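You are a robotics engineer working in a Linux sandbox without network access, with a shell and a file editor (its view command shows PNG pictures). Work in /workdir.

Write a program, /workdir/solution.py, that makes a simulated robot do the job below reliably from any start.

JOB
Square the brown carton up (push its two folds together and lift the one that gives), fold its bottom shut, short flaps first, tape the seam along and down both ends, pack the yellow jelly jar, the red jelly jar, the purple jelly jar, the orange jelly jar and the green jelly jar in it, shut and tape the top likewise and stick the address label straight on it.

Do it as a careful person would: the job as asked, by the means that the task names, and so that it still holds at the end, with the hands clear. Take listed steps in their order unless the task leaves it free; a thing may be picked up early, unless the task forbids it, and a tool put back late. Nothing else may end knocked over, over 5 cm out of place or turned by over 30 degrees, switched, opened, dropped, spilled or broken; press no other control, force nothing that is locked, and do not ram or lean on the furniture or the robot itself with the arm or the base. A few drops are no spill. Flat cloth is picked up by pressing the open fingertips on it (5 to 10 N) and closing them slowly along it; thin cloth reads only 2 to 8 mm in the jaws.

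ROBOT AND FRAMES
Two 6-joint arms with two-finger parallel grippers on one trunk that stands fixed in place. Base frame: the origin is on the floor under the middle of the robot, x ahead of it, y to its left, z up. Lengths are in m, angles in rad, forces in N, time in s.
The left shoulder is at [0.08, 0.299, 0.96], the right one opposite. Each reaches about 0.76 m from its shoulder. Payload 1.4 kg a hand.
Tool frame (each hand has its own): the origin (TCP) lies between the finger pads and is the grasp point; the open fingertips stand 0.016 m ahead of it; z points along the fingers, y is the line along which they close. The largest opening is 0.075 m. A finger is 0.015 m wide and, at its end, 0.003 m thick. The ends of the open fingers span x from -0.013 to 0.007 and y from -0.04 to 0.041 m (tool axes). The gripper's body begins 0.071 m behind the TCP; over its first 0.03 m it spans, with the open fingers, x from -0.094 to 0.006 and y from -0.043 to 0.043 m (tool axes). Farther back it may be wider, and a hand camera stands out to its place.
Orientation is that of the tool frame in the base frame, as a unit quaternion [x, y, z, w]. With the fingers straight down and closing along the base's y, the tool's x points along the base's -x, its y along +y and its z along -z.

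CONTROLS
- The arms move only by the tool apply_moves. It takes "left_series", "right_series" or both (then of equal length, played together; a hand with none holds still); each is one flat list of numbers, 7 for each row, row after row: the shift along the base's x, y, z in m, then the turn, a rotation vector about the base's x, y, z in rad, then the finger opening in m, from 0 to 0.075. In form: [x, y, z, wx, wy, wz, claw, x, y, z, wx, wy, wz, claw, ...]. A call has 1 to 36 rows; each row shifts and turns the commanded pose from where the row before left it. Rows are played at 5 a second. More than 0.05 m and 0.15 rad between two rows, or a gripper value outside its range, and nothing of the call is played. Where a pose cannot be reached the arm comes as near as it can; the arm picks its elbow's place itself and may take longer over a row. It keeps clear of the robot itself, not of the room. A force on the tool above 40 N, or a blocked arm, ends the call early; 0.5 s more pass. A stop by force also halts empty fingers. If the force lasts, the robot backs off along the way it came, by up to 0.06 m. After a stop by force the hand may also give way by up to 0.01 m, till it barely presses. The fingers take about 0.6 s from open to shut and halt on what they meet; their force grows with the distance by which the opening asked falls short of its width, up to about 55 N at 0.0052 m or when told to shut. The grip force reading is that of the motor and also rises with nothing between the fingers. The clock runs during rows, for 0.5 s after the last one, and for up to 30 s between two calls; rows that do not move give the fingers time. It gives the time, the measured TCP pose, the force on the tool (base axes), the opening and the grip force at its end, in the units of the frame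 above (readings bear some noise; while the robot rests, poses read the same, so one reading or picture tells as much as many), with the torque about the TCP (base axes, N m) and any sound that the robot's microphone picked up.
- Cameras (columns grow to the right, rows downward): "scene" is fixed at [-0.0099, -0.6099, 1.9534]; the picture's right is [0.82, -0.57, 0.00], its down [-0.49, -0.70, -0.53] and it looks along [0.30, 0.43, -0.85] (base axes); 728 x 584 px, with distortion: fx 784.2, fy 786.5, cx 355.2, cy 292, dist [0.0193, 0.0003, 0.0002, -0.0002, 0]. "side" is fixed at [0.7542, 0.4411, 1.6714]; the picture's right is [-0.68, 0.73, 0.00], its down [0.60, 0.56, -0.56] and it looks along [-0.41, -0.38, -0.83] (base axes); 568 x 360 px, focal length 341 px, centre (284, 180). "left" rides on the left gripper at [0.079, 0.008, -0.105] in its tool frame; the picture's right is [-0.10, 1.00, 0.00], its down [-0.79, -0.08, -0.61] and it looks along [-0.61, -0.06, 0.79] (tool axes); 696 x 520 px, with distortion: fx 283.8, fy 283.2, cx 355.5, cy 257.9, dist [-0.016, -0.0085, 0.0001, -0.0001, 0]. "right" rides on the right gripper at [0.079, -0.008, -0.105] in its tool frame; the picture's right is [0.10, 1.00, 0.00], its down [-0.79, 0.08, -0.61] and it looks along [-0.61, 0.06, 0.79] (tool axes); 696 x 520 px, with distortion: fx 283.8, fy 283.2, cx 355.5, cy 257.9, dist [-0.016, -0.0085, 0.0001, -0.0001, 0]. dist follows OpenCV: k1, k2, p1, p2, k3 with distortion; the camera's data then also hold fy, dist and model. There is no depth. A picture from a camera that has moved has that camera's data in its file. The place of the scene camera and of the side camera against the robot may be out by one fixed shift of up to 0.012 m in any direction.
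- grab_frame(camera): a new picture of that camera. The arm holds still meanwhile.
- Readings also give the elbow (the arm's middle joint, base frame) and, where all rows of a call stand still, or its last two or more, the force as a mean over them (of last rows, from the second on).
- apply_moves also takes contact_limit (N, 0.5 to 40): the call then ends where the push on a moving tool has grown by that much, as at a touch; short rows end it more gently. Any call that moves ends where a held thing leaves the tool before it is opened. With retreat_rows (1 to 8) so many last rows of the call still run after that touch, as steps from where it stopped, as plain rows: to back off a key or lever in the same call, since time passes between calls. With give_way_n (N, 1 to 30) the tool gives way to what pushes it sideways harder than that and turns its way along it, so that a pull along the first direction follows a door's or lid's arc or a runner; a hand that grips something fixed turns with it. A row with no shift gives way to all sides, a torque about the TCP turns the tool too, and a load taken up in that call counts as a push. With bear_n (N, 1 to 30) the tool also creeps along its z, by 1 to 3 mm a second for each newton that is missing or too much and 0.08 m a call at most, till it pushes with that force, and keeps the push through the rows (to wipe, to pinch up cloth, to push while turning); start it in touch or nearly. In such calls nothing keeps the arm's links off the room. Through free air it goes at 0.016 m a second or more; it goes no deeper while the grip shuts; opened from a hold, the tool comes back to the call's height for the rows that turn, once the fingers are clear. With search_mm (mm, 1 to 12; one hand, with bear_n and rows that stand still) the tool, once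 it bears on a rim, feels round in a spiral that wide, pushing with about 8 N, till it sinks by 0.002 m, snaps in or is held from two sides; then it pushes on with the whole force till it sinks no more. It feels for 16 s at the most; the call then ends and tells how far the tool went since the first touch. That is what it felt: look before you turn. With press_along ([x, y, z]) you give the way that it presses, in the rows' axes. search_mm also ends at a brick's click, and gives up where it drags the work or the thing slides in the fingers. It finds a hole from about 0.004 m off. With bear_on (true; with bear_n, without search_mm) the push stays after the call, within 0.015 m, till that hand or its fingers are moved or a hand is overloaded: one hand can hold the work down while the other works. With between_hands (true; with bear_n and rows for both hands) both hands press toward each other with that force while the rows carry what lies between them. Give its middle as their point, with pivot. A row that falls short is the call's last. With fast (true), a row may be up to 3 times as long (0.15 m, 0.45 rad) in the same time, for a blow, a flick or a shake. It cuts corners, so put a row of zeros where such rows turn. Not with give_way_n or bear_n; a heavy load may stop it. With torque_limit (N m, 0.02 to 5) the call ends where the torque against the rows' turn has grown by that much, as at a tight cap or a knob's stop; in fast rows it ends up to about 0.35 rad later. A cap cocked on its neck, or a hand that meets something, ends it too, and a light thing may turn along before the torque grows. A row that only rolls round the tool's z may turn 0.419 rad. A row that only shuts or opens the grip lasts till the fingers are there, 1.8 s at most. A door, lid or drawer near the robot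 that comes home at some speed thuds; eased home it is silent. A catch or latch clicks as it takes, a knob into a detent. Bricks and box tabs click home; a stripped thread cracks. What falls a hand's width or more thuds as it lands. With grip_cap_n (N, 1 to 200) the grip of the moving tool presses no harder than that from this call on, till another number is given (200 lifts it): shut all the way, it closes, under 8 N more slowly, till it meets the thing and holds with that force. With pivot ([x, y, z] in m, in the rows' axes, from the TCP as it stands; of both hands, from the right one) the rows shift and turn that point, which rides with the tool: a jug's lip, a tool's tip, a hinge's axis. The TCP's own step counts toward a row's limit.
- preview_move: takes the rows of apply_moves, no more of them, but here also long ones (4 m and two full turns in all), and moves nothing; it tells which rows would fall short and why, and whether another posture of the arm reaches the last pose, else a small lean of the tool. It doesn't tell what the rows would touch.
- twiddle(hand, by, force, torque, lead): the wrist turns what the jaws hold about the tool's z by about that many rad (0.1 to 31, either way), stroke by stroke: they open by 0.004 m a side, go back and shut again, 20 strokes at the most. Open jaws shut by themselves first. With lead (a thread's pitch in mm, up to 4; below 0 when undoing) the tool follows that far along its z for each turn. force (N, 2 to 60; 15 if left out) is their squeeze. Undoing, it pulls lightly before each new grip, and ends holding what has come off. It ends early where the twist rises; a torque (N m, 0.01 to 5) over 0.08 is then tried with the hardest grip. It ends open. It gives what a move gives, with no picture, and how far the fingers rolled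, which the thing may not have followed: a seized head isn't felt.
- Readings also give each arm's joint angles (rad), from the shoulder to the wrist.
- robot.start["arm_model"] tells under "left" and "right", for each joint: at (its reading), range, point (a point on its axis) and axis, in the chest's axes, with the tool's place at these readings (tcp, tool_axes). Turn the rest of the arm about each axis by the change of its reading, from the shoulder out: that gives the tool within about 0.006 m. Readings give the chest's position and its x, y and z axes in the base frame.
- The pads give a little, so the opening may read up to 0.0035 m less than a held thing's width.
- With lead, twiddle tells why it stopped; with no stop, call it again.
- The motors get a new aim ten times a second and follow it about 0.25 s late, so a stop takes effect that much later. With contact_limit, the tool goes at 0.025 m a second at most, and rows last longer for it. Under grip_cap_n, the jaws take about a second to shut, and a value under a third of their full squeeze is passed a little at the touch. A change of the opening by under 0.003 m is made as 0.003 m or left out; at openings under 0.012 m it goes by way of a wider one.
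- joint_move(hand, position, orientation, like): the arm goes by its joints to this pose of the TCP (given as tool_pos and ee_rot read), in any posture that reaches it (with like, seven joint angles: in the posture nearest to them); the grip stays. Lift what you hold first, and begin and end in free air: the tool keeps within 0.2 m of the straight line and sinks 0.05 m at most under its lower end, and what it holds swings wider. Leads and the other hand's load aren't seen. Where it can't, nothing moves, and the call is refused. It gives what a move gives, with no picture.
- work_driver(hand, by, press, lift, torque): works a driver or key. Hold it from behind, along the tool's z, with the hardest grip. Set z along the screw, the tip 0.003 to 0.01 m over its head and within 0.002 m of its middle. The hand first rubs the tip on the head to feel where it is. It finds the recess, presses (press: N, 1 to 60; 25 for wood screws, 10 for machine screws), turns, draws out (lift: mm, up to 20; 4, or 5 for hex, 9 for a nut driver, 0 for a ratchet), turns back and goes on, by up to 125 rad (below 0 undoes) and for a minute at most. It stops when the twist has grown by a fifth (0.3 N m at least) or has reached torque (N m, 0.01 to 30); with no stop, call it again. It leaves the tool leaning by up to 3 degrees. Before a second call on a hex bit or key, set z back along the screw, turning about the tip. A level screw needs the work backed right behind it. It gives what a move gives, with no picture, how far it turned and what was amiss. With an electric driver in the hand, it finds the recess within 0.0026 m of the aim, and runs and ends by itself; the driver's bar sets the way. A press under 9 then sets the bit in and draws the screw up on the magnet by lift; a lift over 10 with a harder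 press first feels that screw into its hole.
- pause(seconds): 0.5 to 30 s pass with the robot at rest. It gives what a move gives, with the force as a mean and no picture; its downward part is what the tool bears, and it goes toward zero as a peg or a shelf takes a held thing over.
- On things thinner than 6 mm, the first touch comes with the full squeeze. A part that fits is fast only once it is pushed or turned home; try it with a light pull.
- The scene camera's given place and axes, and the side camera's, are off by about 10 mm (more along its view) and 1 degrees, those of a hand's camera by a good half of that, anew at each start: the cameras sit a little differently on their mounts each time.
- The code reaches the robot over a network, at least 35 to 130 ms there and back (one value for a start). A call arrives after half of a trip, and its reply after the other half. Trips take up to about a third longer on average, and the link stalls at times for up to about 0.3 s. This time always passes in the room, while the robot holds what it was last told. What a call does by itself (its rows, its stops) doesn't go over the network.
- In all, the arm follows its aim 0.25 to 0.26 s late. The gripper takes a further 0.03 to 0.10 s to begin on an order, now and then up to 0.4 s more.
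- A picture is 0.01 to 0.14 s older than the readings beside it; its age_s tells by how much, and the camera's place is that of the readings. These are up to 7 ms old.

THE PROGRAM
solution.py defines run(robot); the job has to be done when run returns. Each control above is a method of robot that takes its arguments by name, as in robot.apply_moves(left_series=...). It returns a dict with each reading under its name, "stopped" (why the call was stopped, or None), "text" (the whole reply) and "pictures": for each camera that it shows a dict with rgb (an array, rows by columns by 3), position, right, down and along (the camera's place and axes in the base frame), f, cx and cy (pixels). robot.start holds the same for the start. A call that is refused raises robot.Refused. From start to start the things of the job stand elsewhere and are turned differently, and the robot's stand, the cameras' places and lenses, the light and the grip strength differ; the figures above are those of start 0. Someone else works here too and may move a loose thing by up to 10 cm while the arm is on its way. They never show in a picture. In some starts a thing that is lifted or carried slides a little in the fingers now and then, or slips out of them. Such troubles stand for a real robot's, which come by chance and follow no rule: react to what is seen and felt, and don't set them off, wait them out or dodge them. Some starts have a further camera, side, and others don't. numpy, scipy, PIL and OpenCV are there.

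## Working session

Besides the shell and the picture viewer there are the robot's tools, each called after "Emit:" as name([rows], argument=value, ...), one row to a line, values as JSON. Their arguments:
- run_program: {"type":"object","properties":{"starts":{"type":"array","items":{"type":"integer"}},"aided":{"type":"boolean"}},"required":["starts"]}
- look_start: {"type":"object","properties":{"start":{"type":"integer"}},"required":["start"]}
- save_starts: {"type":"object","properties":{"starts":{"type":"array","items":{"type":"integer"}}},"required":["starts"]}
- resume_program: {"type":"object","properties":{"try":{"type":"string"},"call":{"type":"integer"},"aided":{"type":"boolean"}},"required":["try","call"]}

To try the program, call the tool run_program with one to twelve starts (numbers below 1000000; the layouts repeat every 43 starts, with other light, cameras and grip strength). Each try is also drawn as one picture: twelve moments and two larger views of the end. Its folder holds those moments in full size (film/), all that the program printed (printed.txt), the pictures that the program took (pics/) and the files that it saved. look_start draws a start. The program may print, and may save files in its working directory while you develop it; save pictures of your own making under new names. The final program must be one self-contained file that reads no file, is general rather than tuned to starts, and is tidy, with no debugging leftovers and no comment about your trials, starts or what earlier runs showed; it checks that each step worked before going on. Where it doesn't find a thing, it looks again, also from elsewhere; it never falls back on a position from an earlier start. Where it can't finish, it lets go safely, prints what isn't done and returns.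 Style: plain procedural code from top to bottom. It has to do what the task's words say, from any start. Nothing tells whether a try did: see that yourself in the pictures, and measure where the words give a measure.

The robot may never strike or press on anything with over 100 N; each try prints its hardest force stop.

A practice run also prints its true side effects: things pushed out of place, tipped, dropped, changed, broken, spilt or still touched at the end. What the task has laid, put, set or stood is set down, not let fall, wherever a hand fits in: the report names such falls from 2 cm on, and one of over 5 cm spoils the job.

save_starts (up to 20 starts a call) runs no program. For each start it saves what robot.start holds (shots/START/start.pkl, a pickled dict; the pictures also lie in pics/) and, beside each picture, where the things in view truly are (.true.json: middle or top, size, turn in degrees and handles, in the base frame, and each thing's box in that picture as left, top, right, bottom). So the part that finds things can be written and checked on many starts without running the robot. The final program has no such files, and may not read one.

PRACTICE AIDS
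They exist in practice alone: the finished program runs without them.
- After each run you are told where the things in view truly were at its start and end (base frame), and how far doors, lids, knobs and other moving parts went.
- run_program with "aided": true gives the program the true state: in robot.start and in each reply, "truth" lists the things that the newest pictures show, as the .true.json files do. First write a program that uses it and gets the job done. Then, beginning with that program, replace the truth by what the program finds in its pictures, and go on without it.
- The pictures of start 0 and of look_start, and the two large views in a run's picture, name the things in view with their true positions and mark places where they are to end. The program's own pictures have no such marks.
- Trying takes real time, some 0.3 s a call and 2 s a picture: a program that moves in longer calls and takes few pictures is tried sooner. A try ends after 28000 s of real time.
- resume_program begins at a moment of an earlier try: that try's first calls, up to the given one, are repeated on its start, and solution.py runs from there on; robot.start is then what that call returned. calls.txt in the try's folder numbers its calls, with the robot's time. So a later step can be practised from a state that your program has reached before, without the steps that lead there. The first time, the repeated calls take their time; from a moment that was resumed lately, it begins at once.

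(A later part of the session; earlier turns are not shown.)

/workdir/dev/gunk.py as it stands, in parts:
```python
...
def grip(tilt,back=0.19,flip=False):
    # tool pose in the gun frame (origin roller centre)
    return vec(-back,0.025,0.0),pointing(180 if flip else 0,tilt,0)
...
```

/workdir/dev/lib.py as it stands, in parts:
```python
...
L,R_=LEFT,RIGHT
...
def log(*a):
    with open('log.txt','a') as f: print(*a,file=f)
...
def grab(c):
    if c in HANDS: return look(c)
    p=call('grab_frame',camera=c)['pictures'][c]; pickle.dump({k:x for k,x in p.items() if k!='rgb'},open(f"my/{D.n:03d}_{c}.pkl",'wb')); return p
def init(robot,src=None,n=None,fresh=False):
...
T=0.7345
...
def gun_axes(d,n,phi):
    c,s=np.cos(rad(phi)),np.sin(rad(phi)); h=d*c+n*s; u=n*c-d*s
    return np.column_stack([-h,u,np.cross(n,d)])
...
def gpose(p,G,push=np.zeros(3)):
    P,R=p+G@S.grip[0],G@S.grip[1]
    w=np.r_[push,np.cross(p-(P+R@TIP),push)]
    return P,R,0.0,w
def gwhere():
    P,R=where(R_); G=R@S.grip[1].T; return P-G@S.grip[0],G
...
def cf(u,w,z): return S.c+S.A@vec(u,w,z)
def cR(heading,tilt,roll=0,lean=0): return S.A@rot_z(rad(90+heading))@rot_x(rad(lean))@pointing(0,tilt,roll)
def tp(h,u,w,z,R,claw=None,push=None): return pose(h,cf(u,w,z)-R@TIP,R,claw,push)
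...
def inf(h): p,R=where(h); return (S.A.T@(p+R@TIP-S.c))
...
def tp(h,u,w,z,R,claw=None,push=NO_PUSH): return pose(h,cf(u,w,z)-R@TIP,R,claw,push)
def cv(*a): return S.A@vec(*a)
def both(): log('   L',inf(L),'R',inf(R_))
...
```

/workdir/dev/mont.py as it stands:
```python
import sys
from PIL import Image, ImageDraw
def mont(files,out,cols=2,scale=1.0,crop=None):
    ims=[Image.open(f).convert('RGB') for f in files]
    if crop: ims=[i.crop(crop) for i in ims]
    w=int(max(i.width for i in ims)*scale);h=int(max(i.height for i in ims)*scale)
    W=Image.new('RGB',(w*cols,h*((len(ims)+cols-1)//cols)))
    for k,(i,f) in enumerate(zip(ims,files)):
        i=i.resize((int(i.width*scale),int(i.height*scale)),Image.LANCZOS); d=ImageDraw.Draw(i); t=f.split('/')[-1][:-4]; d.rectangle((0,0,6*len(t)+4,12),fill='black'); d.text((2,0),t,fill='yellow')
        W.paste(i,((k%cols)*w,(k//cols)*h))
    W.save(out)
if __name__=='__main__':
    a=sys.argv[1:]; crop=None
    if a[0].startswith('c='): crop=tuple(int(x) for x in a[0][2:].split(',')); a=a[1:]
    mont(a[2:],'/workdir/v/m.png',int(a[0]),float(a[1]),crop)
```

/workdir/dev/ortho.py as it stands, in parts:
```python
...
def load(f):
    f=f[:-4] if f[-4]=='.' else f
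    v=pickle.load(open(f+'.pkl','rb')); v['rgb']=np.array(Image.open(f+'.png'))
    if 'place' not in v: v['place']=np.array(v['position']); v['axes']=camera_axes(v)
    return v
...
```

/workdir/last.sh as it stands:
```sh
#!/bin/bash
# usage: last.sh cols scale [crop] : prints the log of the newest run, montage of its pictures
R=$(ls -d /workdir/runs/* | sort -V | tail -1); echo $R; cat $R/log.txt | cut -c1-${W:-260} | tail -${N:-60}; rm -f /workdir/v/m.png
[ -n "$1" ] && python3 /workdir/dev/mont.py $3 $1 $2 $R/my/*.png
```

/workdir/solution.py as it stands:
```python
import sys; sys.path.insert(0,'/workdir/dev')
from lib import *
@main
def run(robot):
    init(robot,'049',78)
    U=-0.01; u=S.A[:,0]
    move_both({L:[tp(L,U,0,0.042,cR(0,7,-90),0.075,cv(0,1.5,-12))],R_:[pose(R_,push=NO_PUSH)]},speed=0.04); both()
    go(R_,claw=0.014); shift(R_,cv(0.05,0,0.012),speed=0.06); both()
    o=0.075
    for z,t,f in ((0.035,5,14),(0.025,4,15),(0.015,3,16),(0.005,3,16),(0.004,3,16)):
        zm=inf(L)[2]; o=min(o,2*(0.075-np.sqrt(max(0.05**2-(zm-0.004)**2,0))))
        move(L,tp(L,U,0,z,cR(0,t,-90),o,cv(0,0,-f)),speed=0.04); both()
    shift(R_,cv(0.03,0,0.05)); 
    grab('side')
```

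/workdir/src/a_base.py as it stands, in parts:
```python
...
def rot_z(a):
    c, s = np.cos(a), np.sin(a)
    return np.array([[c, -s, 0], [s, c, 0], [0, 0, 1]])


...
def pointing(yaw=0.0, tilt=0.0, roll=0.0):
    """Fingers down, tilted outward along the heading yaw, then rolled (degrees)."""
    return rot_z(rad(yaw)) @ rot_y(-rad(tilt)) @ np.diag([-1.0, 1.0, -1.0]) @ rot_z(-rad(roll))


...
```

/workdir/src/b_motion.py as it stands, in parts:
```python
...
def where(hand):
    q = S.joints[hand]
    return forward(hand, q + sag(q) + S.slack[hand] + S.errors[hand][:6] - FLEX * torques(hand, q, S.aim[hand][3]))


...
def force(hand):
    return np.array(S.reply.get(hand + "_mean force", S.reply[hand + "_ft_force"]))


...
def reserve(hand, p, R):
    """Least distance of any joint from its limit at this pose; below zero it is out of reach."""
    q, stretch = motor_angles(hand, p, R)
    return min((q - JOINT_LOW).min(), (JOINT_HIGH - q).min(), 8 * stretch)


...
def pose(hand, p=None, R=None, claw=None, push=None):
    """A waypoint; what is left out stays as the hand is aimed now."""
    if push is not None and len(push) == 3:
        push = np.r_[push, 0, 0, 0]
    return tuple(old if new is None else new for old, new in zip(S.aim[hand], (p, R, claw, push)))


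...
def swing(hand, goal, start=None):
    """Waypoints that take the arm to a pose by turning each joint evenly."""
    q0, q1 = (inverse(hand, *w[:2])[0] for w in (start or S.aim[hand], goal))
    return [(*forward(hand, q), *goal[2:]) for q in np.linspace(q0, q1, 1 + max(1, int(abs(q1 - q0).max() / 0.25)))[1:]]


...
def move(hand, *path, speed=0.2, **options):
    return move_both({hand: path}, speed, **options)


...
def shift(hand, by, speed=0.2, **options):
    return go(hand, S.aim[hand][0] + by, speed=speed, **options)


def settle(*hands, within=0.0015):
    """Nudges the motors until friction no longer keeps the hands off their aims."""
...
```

Emit:
resume_program(try="runs/049_start17", call=78, aided=true)

```text
start 17: the program ran to its end; ended at 140 s after 10 calls; force stops 0; side effects: pc carton back bottom is still touched; pc carton front bottom is still touched; picture: runs/050_start17/film.png
truly, at the start (base frame, m): brown carton middle [0.445, 0.085, 0.742], turned -90.0 degrees; jelly jar middle [0.331, 0.439, 0.772], turned 65.0 degrees; brown carton inside top [0.4, 0.085, 0.818], turned -90.0 degrees; jelly jar middle [0.409, 0.342, 0.772], turned -115.0 degrees; jelly jar middle [0.426, 0.441, 0.772], turned -154.0 degrees; jelly jar middle [0.51, -0.43, 0.772], turned -110.0 degrees; jelly jar middle [0.369, -0.496, 0.772], turned 27.0 degrees; address label middle [0.54, 0.305, 0.815], turned -90.0 degrees; red tape gun middle [0.489, -0.303, 0.769], turned 5.0 degrees; parcel twine middle [0.61, -0.49, 0.778], turned -90.0 degrees; brown carton right bottom flap middle [0.36, -0.1, 0.744], turned to -0.0 degrees (shut 90.0, open 0.0); gift tag box middle [0.57, 0.535, 0.755], turned -82.0 degrees; brown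 carton right wall middle [0.445, -0.1, 0.744], turned to 2.0 degrees (shut 90.0, open 0.0); brown carton back bottom flap middle [0.356, -0.065, 0.751], turned to 0.0 degrees (shut 90.0, open 0.0); brown carton back wall middle [0.445, -0.065, 0.751], turned to 178.0 degrees (shut 90.0, open 0.0); label feeder middle [0.566, 0.305, 0.777], turned -90.0 degrees
truly, at the end (base frame, m): brown carton middle [0.363, 0.079, 0.866], turned -130.0 degrees; jelly jar middle [0.331, 0.439, 0.772], turned 65.0 degrees; brown carton inside top [0.422, 0.03, 0.911], turned -130.0 degrees; jelly jar middle [0.409, 0.342, 0.772], turned -115.0 degrees; jelly jar middle [0.426, 0.441, 0.772], turned -154.0 degrees; jelly jar middle [0.51, -0.43, 0.772], turned -110.0 degrees; jelly jar middle [0.369, -0.496, 0.772], turned 27.0 degrees; address label middle [0.54, 0.305, 0.815], turned -90.0 degrees; brown carton back bottom flap middle [0.451, 0.004, 0.92], turned to 85.5 degrees (shut 90.0, open 0.0); brown carton front bottom flap middle [0.393, 0.055, 0.917], turned to 90.3 degrees (shut 90.0, open 0.0); brown carton left bottom flap middle [0.469, 0.086, 0.913], turned to 90.0 degrees (shut 90.0, open 0.0); brown carton right bottom flap middle [0.375, -0.027, 0.913], turned to 90.0 degrees (shut 90.0, open 0.0); brown carton back wall middle [0.48, -0.02, 0.866], turned to 90.7 degrees (shut 90.0, open 0.0); brown carton left wall middle [0.494, 0.115, 0.866], turned to 89.3 degrees (shut 90.0, open 0.0); brown carton right wall middle [0.35, -0.057, 0.866], turned to 89.3 degrees (shut 90.0, open 0.0); brown carton back top flap middle [0.48, -0.02, 0.778], turned to 0.4 degrees (shut 90.0, open 0.0)
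truly, parts that move: brown carton right bottom flap turns from 90 (shut) to 0 (open) degrees: -0 at the start, -0 to 92.5 on the way, 90 at the end; brown carton right wall turns from 90 (shut) to 0 (open) degrees: 2 at the start, 2 to 89.4 on the way, 89.3 at the end; brown carton back bottom flap turns from 90 (shut) to 0 (open) degrees: 0 at the start, 0 to 85.5 on the way, 85.5 at the end; brown carton back wall turns from 90 (shut) to 0 (open) degrees: 178 at the start, 90.6 to 178 on the way, 90.7 at the end; brown carton front bottom flap turns from 90 (shut) to 0 (open) degrees: -1.4 at the start, -1.4 to 90.3 on the way, 90.3 at the end; brown carton left bottom flap turns from 90 (shut) to 0 (open) degrees: 95.7 at the start, 83.9 to 95.7 on the way, 90 at the end; brown carton left wall turns from 90 (shut) to 0 (open) degrees: 87.5 at the start, 87.5 to 89.4 on the way, 89.3 at the end; brown carton front top flap turns from 90 (shut) to 0 (open) degrees: 1.8 at the start, 1.8 to 1.8 on the way, 1.8 at the end
```

```bash
cd /workdir; ./last.sh 2 1.5 c=150,0,450,250
```

```text
/workdir/runs/050_start17
#79 [130] L[0.432 0.05 0.966] e[-2 -4 -3] r1 F[-3 2 10] o75 g1 R[0.411 -0.052 0.948] e[1 0 -1] r0 F[-1 0 0] o3 g56 C[0.364 0.078 0.866] y-130 t90 bb:45 bw:91 fb:50 lb:87 lw:89 rb:87 rt:1 rw:89
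   L [-0.006  0.001  0.039] R [0.074 0.046 0.032]
#80 [132] R[0.41 -0.053 0.946] e[0 -1 -3] r0 F[0 1 -1] o14 g0 C[0.364 0.078 0.866] y-130 t90 bb:44 bw:91 fb:50 lb:87 lw:89 rb:87 rt:1 rw:89
#81 [133] R[0.382 -0.088 0.961] e[1 4 1] r1 F[2 2 0] o14 g0 C[0.364 0.078 0.866] y-130 t90 bb:44 bw:91 fb:50 lb:87 lw:89 rb:87 rt:1 rw:89
   L [-0.006  0.001  0.039] R [0.121 0.043 0.046]
#82 [134] L[0.434 0.049 0.961] e[-1 -5 -1] r1 F[-5 3 12] o75 g1 C[0.364 0.079 0.866] y-130 t90 bb:46 bw:91 fb:54 lb:88 lw:89 rb:87 rt:1 rw:89
   L [-0.006  0.003  0.034] R [0.121 0.043 0.046]
#83 [135] L[0.436 0.047 0.955] e[1 -6 3] r2 F[0 0 14] o70 g0 C[0.364 0.079 0.866] y-130 t90 bb:52 bw:91 fb:62 lb:88 lw:89 rb:88 rt:1 rw:89
   L [-0.006  0.005  0.028] R [0.121 0.043 0.046]
#84 [136] L[0.437 0.046 0.944] e[2 -7 1] r2 F[-1 -1 14] o62 g0 C[0.364 0.079 0.866] y-130 t90 bb:65 bt:0 bw:91 fb:75 lb:89 lw:89 rb:89 rw:89
   L [-0.005  0.006  0.016] R [0.122 0.043 0.045]
#85 [137] L[0.436 0.047 0.93 ] e[1 -6 -2] r1 F[1 -2 17] o53 g0 C[0.363 0.079 0.866] y-130 t90 bb:85 bt:0 bw:91 fb:90 lb:90 lw:89 rb:90 rw:89
   L [-0.005  0.005  0.003] R [0.122 0.043 0.045]
#86 [138] L[0.435 0.048 0.93 ] e[0 -6 -2] r1 F[0 0 16] o50 g3 C[0.363 0.079 0.866] y-130 t90 bb:86 bt:0 bw:91 fb:90 lb:90 lw:89 rb:90 rw:89
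   L [-0.005  0.004  0.002] R [0.122 0.043 0.045]
#87 [140] R[0.362 -0.114 1.007] e[-1 3 -3] r1 F[-2 1 -3] o14 g0 C[0.363 0.079 0.866] y-130 t90 bb:86 bt:0 bw:91 fb:90 lb:90 lw:89 rb:90 rw:89
```

```bash
cd /workdir
cat runs/026*/solution.py; cat > dev/t6.py <<'E'
import sys; sys.path.insert(0,'/workdir/dev')
from lib import *
f=open(glob.glob('/workdir/runs/050*')[0]+'/hist.pkl','rb'); H={}
try:
    while 1: k,v=pickle.load(f); H[k]=v
except EOFError: pass
vars(S).update(pickle.loads(H[87]))
G=rot_z(rad(7)); c=vec(0.6532,-0.3208,T+0.03); P=vec(0.4449,-0.3149,T+0.033)
for tilt in (0,25,40):
  R=pointing(7,tilt,0); S.grip=(G.T@(P-c),G.T@R); print(tilt,S.grip[0])
  u=S.A[:,0]
  print('phi     ',' '.join('%3d'%p for p in range(0,140,10)))
  for name,p,d,n in (('wall lo',cf(0.125,0,-0.05),EZ,u),('wall hi',cf(0.125,0,0),EZ,u),('top near',cf(0.11,0,0.015),-u,EZ),('top mid',cf(0,0,0.015),-u,EZ),('top far',cf(-0.11,0,0.015),-u,EZ),('pull mid',cf(0,0,0.015),u,EZ),('pull near',cf(0.11,0,0.015),u,EZ),('pull down',cf(0.125,0,-0.03),-EZ,u)):
    print('%-9s'%name,' '.join('%3d'%(100*max(-0.09,reserve(R_,*gpose(p,gun_axes(d,n,phi))[:2]))) for phi in range(0,140,10)))
E
python3 dev/t6.py
```

```text
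import sys; sys.path.insert(0,'/workdir/dev')
from lib import *
@main
def run(robot):
    init(robot)
    R=pointing(7,25,0); p=vec(0.4449,-0.3149,T+0.033)
    move_both({R_:[pose(R_,p-R[:,2]*0.08,R,0.05)],L:[pose(L,vec(0.40,0.05,0.90),pointing(-80,40,0),0.075)]})
    go(R_,p,speed=0.1); settle(R_); log(tgun()); grab(R_)
    go(R_,claw=0.0); move(R_,pose(R_),pose(R_)); log(tgun())
    P,R=where(R_); G=rot_z(rad(7)); c=vec(0.6532,-0.3208,T+0.03); S.grip=(G.T@(P-c),G.T@R); log(S.grip[0])
    shift(R_,vec(0,0,0.08),speed=0.1); move(R_,pose(R_),pose(R_),pose(R_)); grab(R_); grab(L); log(tgun(),S.reply['right_torque'])
    log({k:v for k,v in S.reply.items() if k not in('pictures','truth','text')})
    move_both({R_:[gpose(vec(0.55,-0.2,T+0.13),gun_axes(azv(45),EZ,160)),gpose(vec(0.38,-0.13,T+0.08),gun_axes(azv(45),EZ,100))],L:[pose(L,vec(0.40,0.13,0.85),pointing(-90,25,0),0.0)]}); grab(R_); grab(L); grab('side'); log(tgun())
0 [-0.206  0.031  0.003]
phi        0  10  20  30  40  50  60  70  80  90 100 110 120 130
wall lo    -9  -9  -9  -9  -9  -9  -9  -9  -9  -5  -3  -5  -9  -9
wall hi    -9  -9  -9  -9  -9  -9  -9  -9  -9  -9  -9  -9  -9  -9
top near   -9  -9  -9  -9  -9  -9  -9  -9  -9  -9  -9  -9  -9  -9
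top mid    -9  -9  -9  -9  -9  -9  -9  -9  -9  -9  -9  -9  -9  -9
top far    -9  -9  -9  -9  -9  -9  -9  -9  -9  -9  -9  -9  -9  -9
pull mid   -9  -9  -9  -9  -9  -9  -9  -9  -9  -9  -9  -9  -9  -9
pull near  -9  -9  -9  -9  -9  -9  -9  -9  -9  -9  -9  -9  -9  -9
pull down  -9  -9  -9  -9  -9  -9  -9  -9  -9  -9  -9  -9  -9  -9
25 [-0.206  0.031  0.003]
phi        0  10  20  30  40  50  60  70  80  90 100 110 120 130
wall lo    -9  -1  14  29  26  21  15   9   3   0  -9  -9  -9  -9
wall hi    -9  -9  -5   8  19  21  15   9   3   0  -9  -9  -9  -9
top near   -9  -9  -9  -9  -9  -9  -9  -9  -9  -9  -9  -8   6  20
top mid    -9  -9  -9  -9  -9  -9  -9  -9  -9  -9  -9  -5  24  26
top far    -9  -9  -9  -9  -9  -9  -9  -9  -9  -9  -9  -9  12  27
pull mid   -9  -9  -9  -9  -9  -9  -9  -9  -9  -9  -9  -9  -9  -9
pull near  -9  -9  -9  -9  -9  -9  -9  -9  -9  -9  -9  -9  -9  -9
pull down  -9  -9  -9  -9  -9  -9  -9  -9  -9  -9  -9  -9  -9  -9
40 [-0.206  0.031  0.003]
phi        0  10  20  30  40  50  60  70  80  90 100 110 120 130
wall lo    -9   9  30  49  46  32  12  -4  -9  -9  -9  -9  -9  -9
wall hi    -9  -9  10  28  45  37  27   8  -9  -9  -9  -9  -9  -9
top near   -9  -9  -9  -9  -9  -9  -9  -9  -9  -9  -9   6  26  45
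top mid    -9  -9  -9  -9  -9  -9  -9  -9  -9  -9  -9   8  41  51
top far    -9  -9  -9  -9  -9  -9  -9  -9  -9  -9  -9  -9  30  53
pull mid   -9  -9  -9  -9  -9  -9  -9  -9  -9  -9  -9  -9  -9  -9
pull near  -9  -9  -9  -9  -9  -9  -9  -9  -9  -9  -9  -9  -9  -9
pull down  -9  -9  -9  -9  -9  -9  -9  -9  -9  -9  -9  -9  -9  -9
```

```bash
cd /workdir; cat >> dev/lib.py <<'E'
def roof(U,o=0.075,steps=((0.042,7,12),(0.035,5,14),(0.025,4,15),(0.015,3,16),(0.005,3,16),(0.004,3,15))):
    for z,t,f in steps:
        zm=inf(L)[2]; o=min(o,2*(0.075-np.sqrt(max(0.05**2-(zm-0.004)**2,0))))
        move(L,tp(L,U,0,z,cR(0,t,-90),o,cv(0,0,-f)),speed=0.04)
def getgun(tilt=25):
    R=pointing(7,tilt,0); p=vec(0.4449,-0.3149,T+0.033)
    move(R_,*swing(R_,pose(R_,p-R[:,2]*0.1,R,0.05,NO_PUSH)))
    go(R_,p,speed=0.1); settle(R_); go(R_,claw=0.0); move(R_,pose(R_),pose(R_))
    P,R=where(R_); G=rot_z(rad(7)); c=vec(0.6532,-0.3208,T+0.03); S.grip=(G.T@(P-c),G.T@R)
    S.load[R_]=(3.7,S.grip[1].T@(vec(-0.115,0.04,0)-S.grip[0])); S.trim[R_]=np.zeros(6)
    shift(R_,vec(0,0,0.1),speed=0.1)
def gcf(tag=''):
    p,G=gwhere(); log('  roller',tag,S.A.T@(p-S.c),'ga',(S.A.T@G[:,0]).round(2),'gn',(S.A.T@G[:,2]).round(2),'F',(S.A.T@force(R_)).round(1))
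E
cat > solution.py <<'E'
import sys; sys.path.insert(0,'/workdir/dev')
from lib import *
@main
def run(robot):
    init(robot,'050',87)
    move(L,tp(L,-0.01,0,0.03,cR(0,5,-90),0.06,cv(0,0,-6)),tp(L,-0.01,0,0.065,cR(0,9,-90),0.075),tp(L,-0.08,0,0.065,cR(0,9,-90),0.075),speed=0.06); settle(L); both()
    roof(-0.08); both()
    getgun(); u=S.A[:,0]
    G=gun_axes(EZ,u,40)
    move(R_,*swing(R_,gpose(cf(0.19,0,-0.03),G))); settle(R_); gcf(); grab('side'); grab(R_); grab(L)
E

```

```text
(no output)
```

Emit:
resume_program(try="runs/050_start17", call=87, aided=true)

```text
start 17: the program ran to its end; ended at 171 s after 22 calls; force stops 0; side effects: pc carton back bottom is still touched; pc carton front bottom is still touched; pc gun is still touched; picture: runs/051_start17/film.png
truly, at the start (base frame, m): brown carton middle [0.445, 0.085, 0.742], turned -90.0 degrees; jelly jar middle [0.331, 0.439, 0.772], turned 65.0 degrees; brown carton inside top [0.4, 0.085, 0.818], turned -90.0 degrees; jelly jar middle [0.409, 0.342, 0.772], turned -115.0 degrees; jelly jar middle [0.426, 0.441, 0.772], turned -154.0 degrees; jelly jar middle [0.51, -0.43, 0.772], turned -110.0 degrees; jelly jar middle [0.369, -0.496, 0.772], turned 27.0 degrees; address label middle [0.54, 0.305, 0.815], turned -90.0 degrees; red tape gun middle [0.489, -0.303, 0.769], turned 5.0 degrees; parcel twine middle [0.61, -0.49, 0.778], turned -90.0 degrees; brown carton right bottom flap middle [0.36, -0.1, 0.744], turned to -0.0 degrees (shut 90.0, open 0.0); gift tag box middle [0.57, 0.535, 0.755], turned -82.0 degrees; brown carton right wall middle [0.445, -0.1, 0.744], turned to 2.0 degrees (shut 90.0, open 0.0); brown carton back bottom flap middle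 [0.356, -0.065, 0.751], turned to 0.0 degrees (shut 90.0, open 0.0); brown carton back wall middle [0.445, -0.065, 0.751], turned to 178.0 degrees (shut 90.0, open 0.0); label feeder middle [0.566, 0.305, 0.777], turned -90.0 degrees
truly, at the end (base frame, m): brown carton middle [0.363, 0.08, 0.866], turned -130.0 degrees; jelly jar middle [0.331, 0.439, 0.772], turned 65.0 degrees; brown carton inside top [0.422, 0.031, 0.911], turned -130.0 degrees; jelly jar middle [0.409, 0.342, 0.772], turned -115.0 degrees; jelly jar middle [0.426, 0.441, 0.772], turned -154.0 degrees; jelly jar middle [0.51, -0.43, 0.772], turned -110.0 degrees; jelly jar middle [0.369, -0.496, 0.772], turned 27.0 degrees; address label middle [0.54, 0.305, 0.815], turned -90.0 degrees; brown carton left bottom flap middle [0.468, 0.087, 0.913], turned to 89.8 degrees (shut 90.0, open 0.0); brown carton left wall middle [0.493, 0.116, 0.866], turned to 89.0 degrees (shut 90.0, open 0.0); brown carton front bottom flap middle [0.392, 0.056, 0.917], turned to 90.1 degrees (shut 90.0, open 0.0); red tape gun middle [0.233, -0.204, 0.957], turned 52.0 degrees; brown carton back bottom flap middle [0.45, 0.005, 0.917], turned to 89.8 degrees (shut 90.0, open 0.0); brown carton back wall middle [0.48, -0.02, 0.866], turned to 91.0 degrees (shut 90.0, open 0.0); brown carton right bottom flap middle [0.375, -0.027, 0.913], turned to 89.8 degrees (shut 90.0, open 0.0); brown carton left top flap middle [0.493, 0.117, 0.782], turned to -1.3 degrees (shut 90.0, open 0.0)
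truly, parts that move: brown carton right bottom flap turns from 90 (shut) to 0 (open) degrees: -0 at the start, -0 to 90 on the way, 89.8 at the end; brown carton right wall turns from 90 (shut) to 0 (open) degrees: 2 at the start, 2 to 89.4 on the way, 89 at the end; brown carton back bottom flap turns from 90 (shut) to 0 (open) degrees: 0 at the start, 0 to 90 on the way, 89.8 at the end; brown carton back wall turns from 90 (shut) to 0 (open) degrees: 178 at the start, 90.6 to 178 on the way, 91 at the end; brown carton front bottom flap turns from 90 (shut) to 0 (open) degrees: 40.3 at the start, 40.3 to 90.3 on the way, 90.1 at the end; brown carton left bottom flap turns from 90 (shut) to 0 (open) degrees: 86.6 at the start, 86.6 to 90 on the way, 89.8 at the end; brown carton left wall turns from 90 (shut) to 0 (open) degrees: 89.4 at the start, 89 to 89.4 on the way, 89 at the end; brown carton right top flap turns from 90 (shut) to 0 (open) degrees: 1.3 at the start, 1.3 to 1.3 on the way, 1.3 at the end
```

```bash
cd /workdir; W=200 ./last.sh 3 0.8
```

```text
/workdir/runs/051_start17
#88 [143] L[0.475 0.109 0.994] e[0 -2 2] r1 F[-4 2 -2] o75 g0 C[0.362 0.081 0.866] y-130 t90 bb:45 bw:91 fb:49 lb:88 lt:-1 lw:89 rb:87 rw:89
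#89 [144] settle L[0.475 0.11 0.993] e[1 -1 1] r0 F[-1 0 0] o75 g0 C[0.362 0.081 0.866] y-130 t90 bb:45 bw:91 fb:49 lb:88 lt:-1 lw:89 rb:87 rw:89
   L [-0.079  0.001  0.066] R [0.154 0.042 0.092]
#90 [145] L[0.464 0.113 0.95 ] e[-11 3 -19] r5 F[-3 1 5] o75 g0 C[0.362 0.081 0.866] y-130 t90 bb:66 bw:91 fb:53 lb:88 lt:-1 lw:89 rb:88 rw:89
#91 [147] L[0.462 0.115 0.94 ] e[-14 4 -22] r5 F[-1 0 7] o57 g0 C[0.362 0.08 0.866] y-130 t90 bb:80 bw:91 fb:69 lb:89 lt:-1 lw:89 rb:89 rw:89
#92 [148] L[0.463 0.114 0.935] e[-13 4 -17] r5 F[-1 1 9] o51 g0 C[0.363 0.08 0.866] y-130 t90 bb:84 bw:91 fb:78 lb:89 lt:-1 lw:89 rb:89 rw:89
#93 [149] L[0.463 0.114 0.928] e[-13 4 -14] r4 F[-5 2 11] o51 g0 C[0.363 0.08 0.866] y-130 t90 bb:90 bw:91 fb:90 lb:90 lt:-1 lw:89 rb:90 rw:89
#94 [150] L[0.464 0.115 0.928] e[-12 5 -5] r3 F[-1 0 18] o51 g0 C[0.363 0.08 0.866] y-130 t90 bb:90 bw:91 fb:90 lb:90 lt:-1 lw:89 rb:90 rw:89
#95 [151] L[0.464 0.115 0.928] e[-12 5 -4] r3 F[3 -2 17] o51 g0 C[0.363 0.08 0.866] y-130 t90 bb:90 bw:91 fb:90 lb:90 lt:-1 lw:89 rb:90 rw:89
   L [-0.077 -0.013  0.   ] R [0.154 0.042 0.093]
#96 [154] R[0.402 -0.318 0.857] e[-1 3 -1] r1 F[-3 1 0] o50 g0 C[0.363 0.08 0.866] y-130 t90 bb:90 bw:91 fb:90 lb:90 lt:-1 lw:89 rb:90
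#97 [156] R[0.442 -0.315 0.768] e[-3 0 0] r1 F[-2 0 1] o50 g0 C[0.363 0.08 0.866] y-130 t90 bb:90 bw:91 fb:90 lb:90 lt:-1 lw:89 rb:90
#98 [157] settle R[0.446 -0.314 0.767] e[1 0 0] r0 F[-1 0 0] o50 g0 C[0.363 0.08 0.866] y-130 t90 bb:90 bw:91 fb:90 lb:90 lt:-1 lw:89 rb:90
#99 [158] R[0.446 -0.314 0.767] e[2 1 -1] r0 F[-1 0 0] o22 g56 C[0.363 0.08 0.866] y-130 t90 bb:90 bw:91 fb:90 lb:90 lt:-1 lw:89 rb:90
#100 [160] R[0.446 -0.314 0.767] e[2 1 -1] r0 F[-1 0 0] o22 g56 C[0.363 0.08 0.866] y-130 t90 bb:90 bw:91 fb:90 lb:90 lt:-1 lw:89 rb:90
#101 [161] R[0.441 -0.315 0.862] e[-4 0 -5] r1 F[-3 0 -6] o22 g56 C[0.363 0.08 0.866] y-130 t90 bb:90 bw:91 fb:90 lb:90 lt:-1 lw:89 rb:90
#102 [166] R[0.228 -0.223 1.007] e[2 11 -11] r8 F[4 -1 -5] o22 g56 C[0.363 0.08 0.866] y-130 t90 bb:90 bw:91 fb:90 lb:90 lt:-1 lw:89 rb:90
#103 [167] settle R[0.228 -0.217 1.003] e[3 17 -15] r6 F[7 1 -5] o22 g56 C[0.363 0.08 0.866] y-130 t90 bb:90 bw:91 fb:90 lb:90 lt:-1 lw:89 rb:90
#104 [168] settle R[0.229 -0.216 1.005] e[4 18 -12] r7 F[10 4 -4] o22 g56 C[0.363 0.08 0.866] y-130 t90 bb:90 bw:91 fb:90 lb:90 lt:-1 lw:89 rb:90
#105 [169] settle R[0.228 -0.217 1.007] e[3 17 -11] r7 F[10 4 -2] o22 g56 C[0.363 0.08 0.866] y-130 t90 bb:90 bw:91 fb:90 lb:90 lt:-1 lw:89 rb:90
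#106 [170] settle R[0.228 -0.219 1.008] e[3 15 -10] r7 F[10 6 -4] o22 g56 C[0.363 0.08 0.866] y-130 t90 bb:90 bw:91 fb:90 lb:90 lt:-1 lw:89 rb:90
  roller  [ 0.161 -0.016 -0.021] ga [-0.73 -0.05 -0.69] gn [ 0.02 -1.    0.05] F [-11.1   4.4  -4.2]
```

View /workdir/v/m.png

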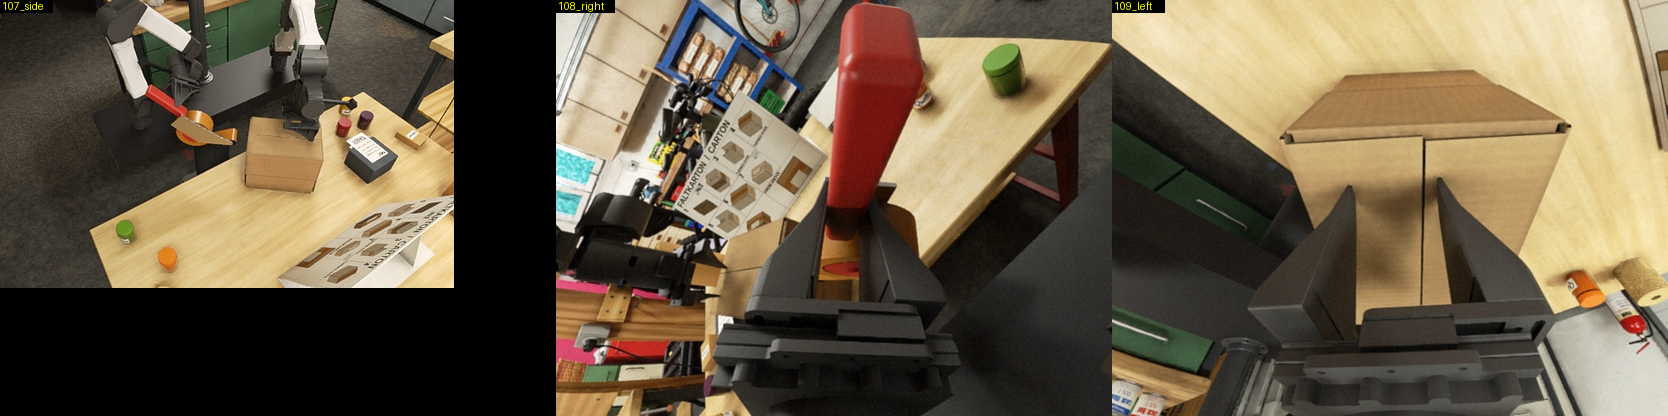

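```bash
cd /workdir; cat > solution.py <<'E'
import sys; sys.path.insert(0,'/workdir/dev')
from lib import *
@main
def run(robot):
    init(robot,'051',102)
    u=S.A[:,0]
    G=gun_axes(EZ,u,40)
    move(R_,gpose(cf(0.135,0,-0.045),G),speed=0.06); gcf()
    move(R_,gpose(cf(0.1245,0,-0.045),G,-5*u),speed=0.04); gcf(); grab('side')
    move(R_,gpose(cf(0.1245,0,-0.02),G,-5*u),speed=0.04); gcf()
    move(R_,gpose(cf(0.1245,0,0.0),G,-4*u),speed=0.04); gcf(); grab('side')
    G=gun_axes(-u,EZ,125)
    move(R_,gpose(cf(0.12,0,0.012),G,-2*u-2*EZ),gpose(cf(0.105,0,0.0145),G,-5*EZ),speed=0.04); gcf()
    move(R_,gpose(cf(0.03,0,0.0145),G,-5*EZ),speed=0.04); gcf(); grab('side')
    move(R_,gpose(cf(0.03,0,0.06),G),speed=0.04); gcf(); grab('side'); grab('scene')
    log([t['name'] for t in S.reply['truth']])
E

```

```text
(no output)
```

Emit:
resume_program(try="runs/051_start17", call=102, aided=true)

```text
start 17: the program ran to its end; ended at 180 s after 12 calls; force stops 0; side effects: pc carton back bottom is still touched; pc carton front bottom is still touched; pc gun is still touched; picture: runs/052_start17/film.png
truly, at the start (base frame, m): brown carton middle [0.445, 0.085, 0.742], turned -90.0 degrees; jelly jar middle [0.331, 0.439, 0.772], turned 65.0 degrees; brown carton inside top [0.4, 0.085, 0.818], turned -90.0 degrees; jelly jar middle [0.409, 0.342, 0.772], turned -115.0 degrees; jelly jar middle [0.426, 0.441, 0.772], turned -154.0 degrees; jelly jar middle [0.51, -0.43, 0.772], turned -110.0 degrees; jelly jar middle [0.369, -0.496, 0.772], turned 27.0 degrees; address label middle [0.54, 0.305, 0.815], turned -90.0 degrees; red tape gun middle [0.489, -0.303, 0.769], turned 5.0 degrees; parcel twine middle [0.61, -0.49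, 0.778], turned -90.0 degrees; brown carton right bottom flap middle [0.36, -0.1, 0.744], turned to -0.0 degrees (shut 90.0, open 0.0); gift tag box middle [0.57, 0.535, 0.755], turned -82.0 degrees; brown carton right wall middle [0.445, -0.1, 0.744], turned to 2.0 degrees (shut 90.0, open 0.0); brown carton back bottom flap middle [0.356, -0.065, 0.751], turned to 0.0 degrees (shut 90.0, open 0.0); brown carton back wall middle [0.445, -0.065, 0.751], turned to 178.0 degrees (shut 90.0, open 0.0); label feeder middle [0.566, 0.305, 0.777], turned -90.0 degrees
truly, at the end (base frame, m): brown carton middle [0.388, 0.103, 0.888], turned -125.0 degrees; jelly jar middle [0.331, 0.439, 0.772], turned 65.0 degrees; brown carton inside top [0.457, 0.067, 0.931], turned -125.0 degrees; jelly jar middle [0.409, 0.342, 0.772], turned -115.0 degrees; jelly jar middle [0.426, 0.441, 0.772], turned -154.0 degrees; jelly jar middle [0.51, -0.43, 0.772], turned -110.0 degrees; jelly jar middle [0.369, -0.496, 0.772], turned 27.0 degrees; address label middle [0.54, 0.305, 0.815], turned -90.0 degrees; brown carton left bottom flap middle [0.497, 0.125, 0.916], turned to 89.9 degrees (shut 90.0, open 0.0); brown carton front bottom flap middle [0.426, 0.09, 0.936], turned to 90.2 degrees (shut 90.0, open 0.0); red tape gun middle [0.313, -0.111, 1.034], turned 49.0 degrees; brown carton back bottom flap middle [0.487, 0.043, 0.938], turned to 89.2 degrees (shut 90.0, open 0.0); brown carton back wall middle [0.512, 0.011, 0.888], turned to 91.5 degrees (shut 90.0, open 0.0); brown carton right bottom flap middle [0.416, 0.007, 0.95], turned to 89.9 degrees (shut 90.0, open 0.0); brown carton right wall middle [0.387, -0.032, 0.913], turned to 88.5 degrees (shut 90.0, open 0.0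); brown carton back top flap middle [0.499, -0.005, 0.801], turned to 0.8 degrees (shut 90.0, open 0.0)
truly, parts that move: brown carton right bottom flap turns from 90 (shut) to 0 (open) degrees: -0 at the start, -0 to 90 on the way, 89.9 at the end; brown carton right wall turns from 90 (shut) to 0 (open) degrees: 2 at the start, 2 to 89.3 on the way, 88.5 at the end; brown carton back bottom flap turns from 90 (shut) to 0 (open) degrees: 0 at the start, 0 to 90 on the way, 89.2 at the end; brown carton back wall turns from 90 (shut) to 0 (open) degrees: 178 at the start, 90.7 to 178 on the way, 91.5 at the end; brown carton front bottom flap turns from 90 (shut) to 0 (open) degrees: 90.3 at the start, 49.1 to 90.3 on the way, 90.2 at the end; brown carton left bottom flap turns from 90 (shut) to 0 (open) degrees: 90 at the start, 87.6 to 90 on the way, 89.9 at the end; brown carton left wall turns from 90 (shut) to 0 (open) degrees: 89.3 at the start, 88.5 to 89.3 on the way, 88.5 at the end; brown carton back top flap turns from 90 (shut) to 0 (open) degrees: 0.4 at the start, 0.4 to 1 on the way, 0.8 at the end
```

```bash
cd /workdir; W=200 ./last.sh; R=$(ls -d runs/* | tail -1); python3 dev/mont.py c=200,80,420,250 2 3 $R/my/*side.png
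```

```text
/workdir/runs/052_start17
#103 [168] R[0.255 -0.191 1.004] e[-3 -2 1] r3 F[1 -3 -5] o22 g56 C[0.363 0.08 0.866] y-130 t90 bb:90 bw:91 fb:90 lb:90 lt:-1 lw:89 rb:90
  roller  [ 0.144 -0.    -0.051] ga [-0.61  0.01 -0.79] gn [ 0.01 -1.   -0.02] F [ 1.6  2.7 -4.6]
#104 [169] R[0.26 -0.18 0.999] e[-3 1 -3] r2 F[-2 -6 -4] o22 g56 C[0.365 0.081 0.869] y-129 t90 bb:90 bw:91 fb:90 lb:90 lt:-1 lw:89 rb:90
  roller  [ 0.129 -0.005 -0.052] ga [-0.62 -0.   -0.78] gn [ 0.02 -1.   -0.01] F [ 5.8  2.2 -4.5]
#106 [171] R[0.262 -0.173 1.018] e[-1 8 -9] r3 F[1 -4 -6] o22 g56 C[0.368 0.084 0.871] y-129 t90 bb:90 bt:1 bw:91 fb:90 lb:90 lw:89 rb:90
  roller  [ 0.113 -0.01  -0.022] ga [-0.68 -0.02 -0.73] gn [ 0.01 -1.    0.02] F [ 2.7  2.9 -6.3]
#107 [172] R[0.263 -0.168 1.03 ] e[0 12 -18] r7 F[3 -5 -8] o22 g56 C[0.372 0.087 0.875] y-128 t90 bb:90 bt:1 bw:91 fb:90 lb:90 lw:89 rb:90
  roller  [ 0.101 -0.015 -0.   ] ga [-0.72 -0.04 -0.69] gn [-0.01 -1.    0.07] F [ 1.8  5.4 -7.8]
#109 [174] R[0.277 -0.153 1.049] e[-5 2 -26] r6 F[2 2 -6] o22 g56 heard:rip C[0.365 0.079 0.866] y-128 t90 bb:90 bt:1 bw:91 fb:90 lb:90 lw:89 rb:90
  roller  [ 0.117 -0.016 -0.022] ga [-0.51 -0.06 -0.86] gn [-0.   -1.    0.07] F [-2.5  0.6 -5.8]
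#110 [177] R[0.312 -0.114 1.041] e[-14 -20 -34] r22 F[-2 -7 -6] o22 g56 heard:snap, rip C[0.366 0.078 0.866] y-128 t90 bb:90 bt:1 bw:92 fb:90 lb:90 lw:88 rb:90
  roller  [ 0.119 -0.01  -0.062] ga [-0.23 -0.05 -0.97] gn [ 0.01 -1.    0.05] F [ 7.3  2.2 -5.7]
#112 [179] R[0.326 -0.092 1.09 ] e[-1 2 -31] r13 F[0 -12 -9] o23 g56 C[0.388 0.102 0.887] y-125 t90 bb:89 bw:92 fb:90 lb:90 lt:-1 lw:88 rb:90
  roller  [ 0.062 -0.018  0.003] ga [-0.39 -0.07 -0.92] gn [ 0.05 -1.    0.06] F [ 9.8  6.7 -8.7]
['brown carton', 'jelly jar', 'brown carton inside', 'jelly jar', 'jelly jar', 'jelly jar', 'jelly jar', 'address label', 'brown carton left bottom flap', 'brown carton front bottom flap', 'brown cart
```

View /workdir/v/m.png

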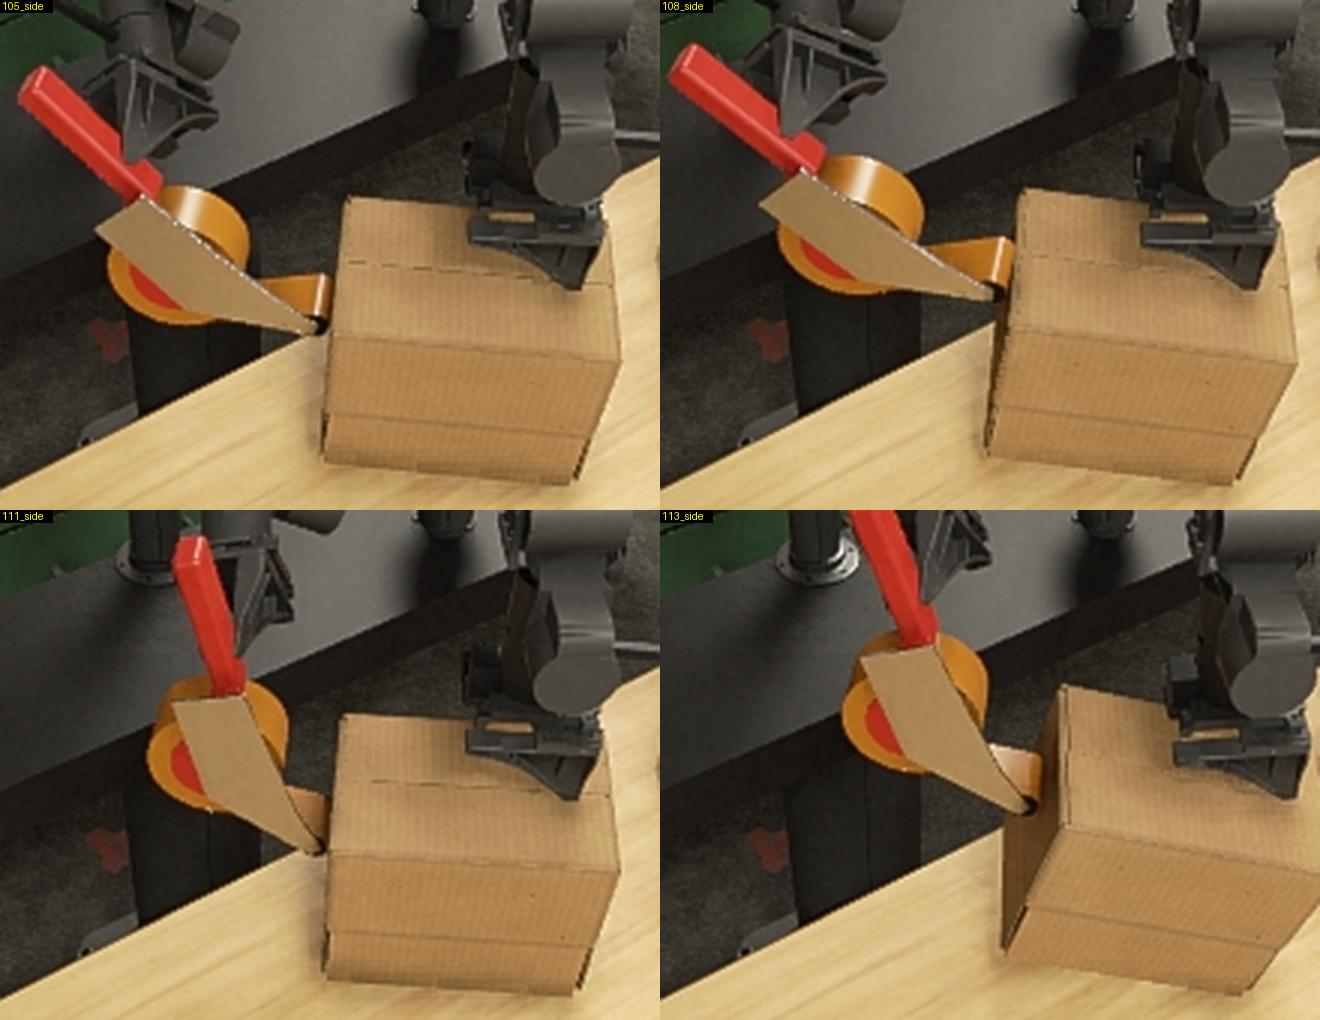

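```bash
cd /workdir; python3 dev/mont.py c=220,200,480,420 1 3.5 runs/052*/my/*scene.png; python3 - <<'E'
import pickle
f=open('/workdir/runs/052_start17/replies.pkl','rb')
try:
    while 1:
        n,c,r=pickle.load(f)
        if n in(109,110): print(n,r['text'][:100],'...',r['text'][-400:],[k for k in r])
except EOFError: pass
E
```

```text
109 time_s: 174.3
left_tool_pos: [0.455, 0.1035, 0.9307]
left_ee_rot: [0.886, 0.463, -0.023, 0.012]
left ... .0, 1.7, -5.8]
right_torque: [0.43, -0.07, -0.06]
right_opening: 0.0218
right_gripper_force: 56.2
right_joint angles: [1.241, -0.037, 0.0, 2.094, 1.347, 2.728, -0.71]
right_elbow: [0.0629, -0.2901, 1.2242]
right joints allow a turn about the tool's z of: [2.967, -0.698]
chest position: [-0.0003, -0.0002, 0.96]
chest axes: [[1.0, 0.0, 0.0002], [0.0, 1.0, 0.0001], [-0.0002, -0.0001, 1.0]]
heard: rip ['stopped', 'text', 'time_s', 'left_tool_pos', 'left_ee_rot', 'left_ft_force', 'left_torque', 'left_opening', 'left_gripper_force', 'left_joint angles', 'left_elbow', 'right_tool_pos', 'right_ee_rot', 'right_ft_force', 'right_torque', 'right_opening', 'right_gripper_force', 'right_joint angles', 'right_elbow', "right joints allow a turn about the tool's z of", 'chest position', 'chest axes', 'heard', 'truth']
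110 time_s: 177.0
left_tool_pos: [0.4555, 0.1038, 0.9307]
left_ee_rot: [0.886, 0.462, -0.021, 0.012]
lef ... , -7.2, -5.7]
right_torque: [-0.58, 0.42, 0.03]
right_opening: 0.0218
right_gripper_force: 56.2
right_joint angles: [1.164, 0.194, 0.0, 1.88, 1.395, 2.691, -0.97]
right_elbow: [0.088, -0.235, 1.2193]
right joints allow a turn about the tool's z of: [3.142, -1.047]
chest position: [-0.0003, -0.0002, 0.96]
chest axes: [[1.0, 0.0, 0.0002], [0.0, 1.0, 0.0001], [-0.0002, -0.0001, 1.0]]
heard: snap, rip ['stopped', 'text', 'time_s', 'left_tool_pos', 'left_ee_rot', 'left_ft_force', 'left_torque', 'left_opening', 'left_gripper_force', 'left_joint angles', 'left_elbow', 'right_tool_pos', 'right_ee_rot', 'right_ft_force', 'right_torque', 'right_opening', 'right_gripper_force', 'right_joint angles', 'right_elbow', "right joints allow a turn about the tool's z of", 'chest position', 'chest axes', 'heard', 'truth']
```

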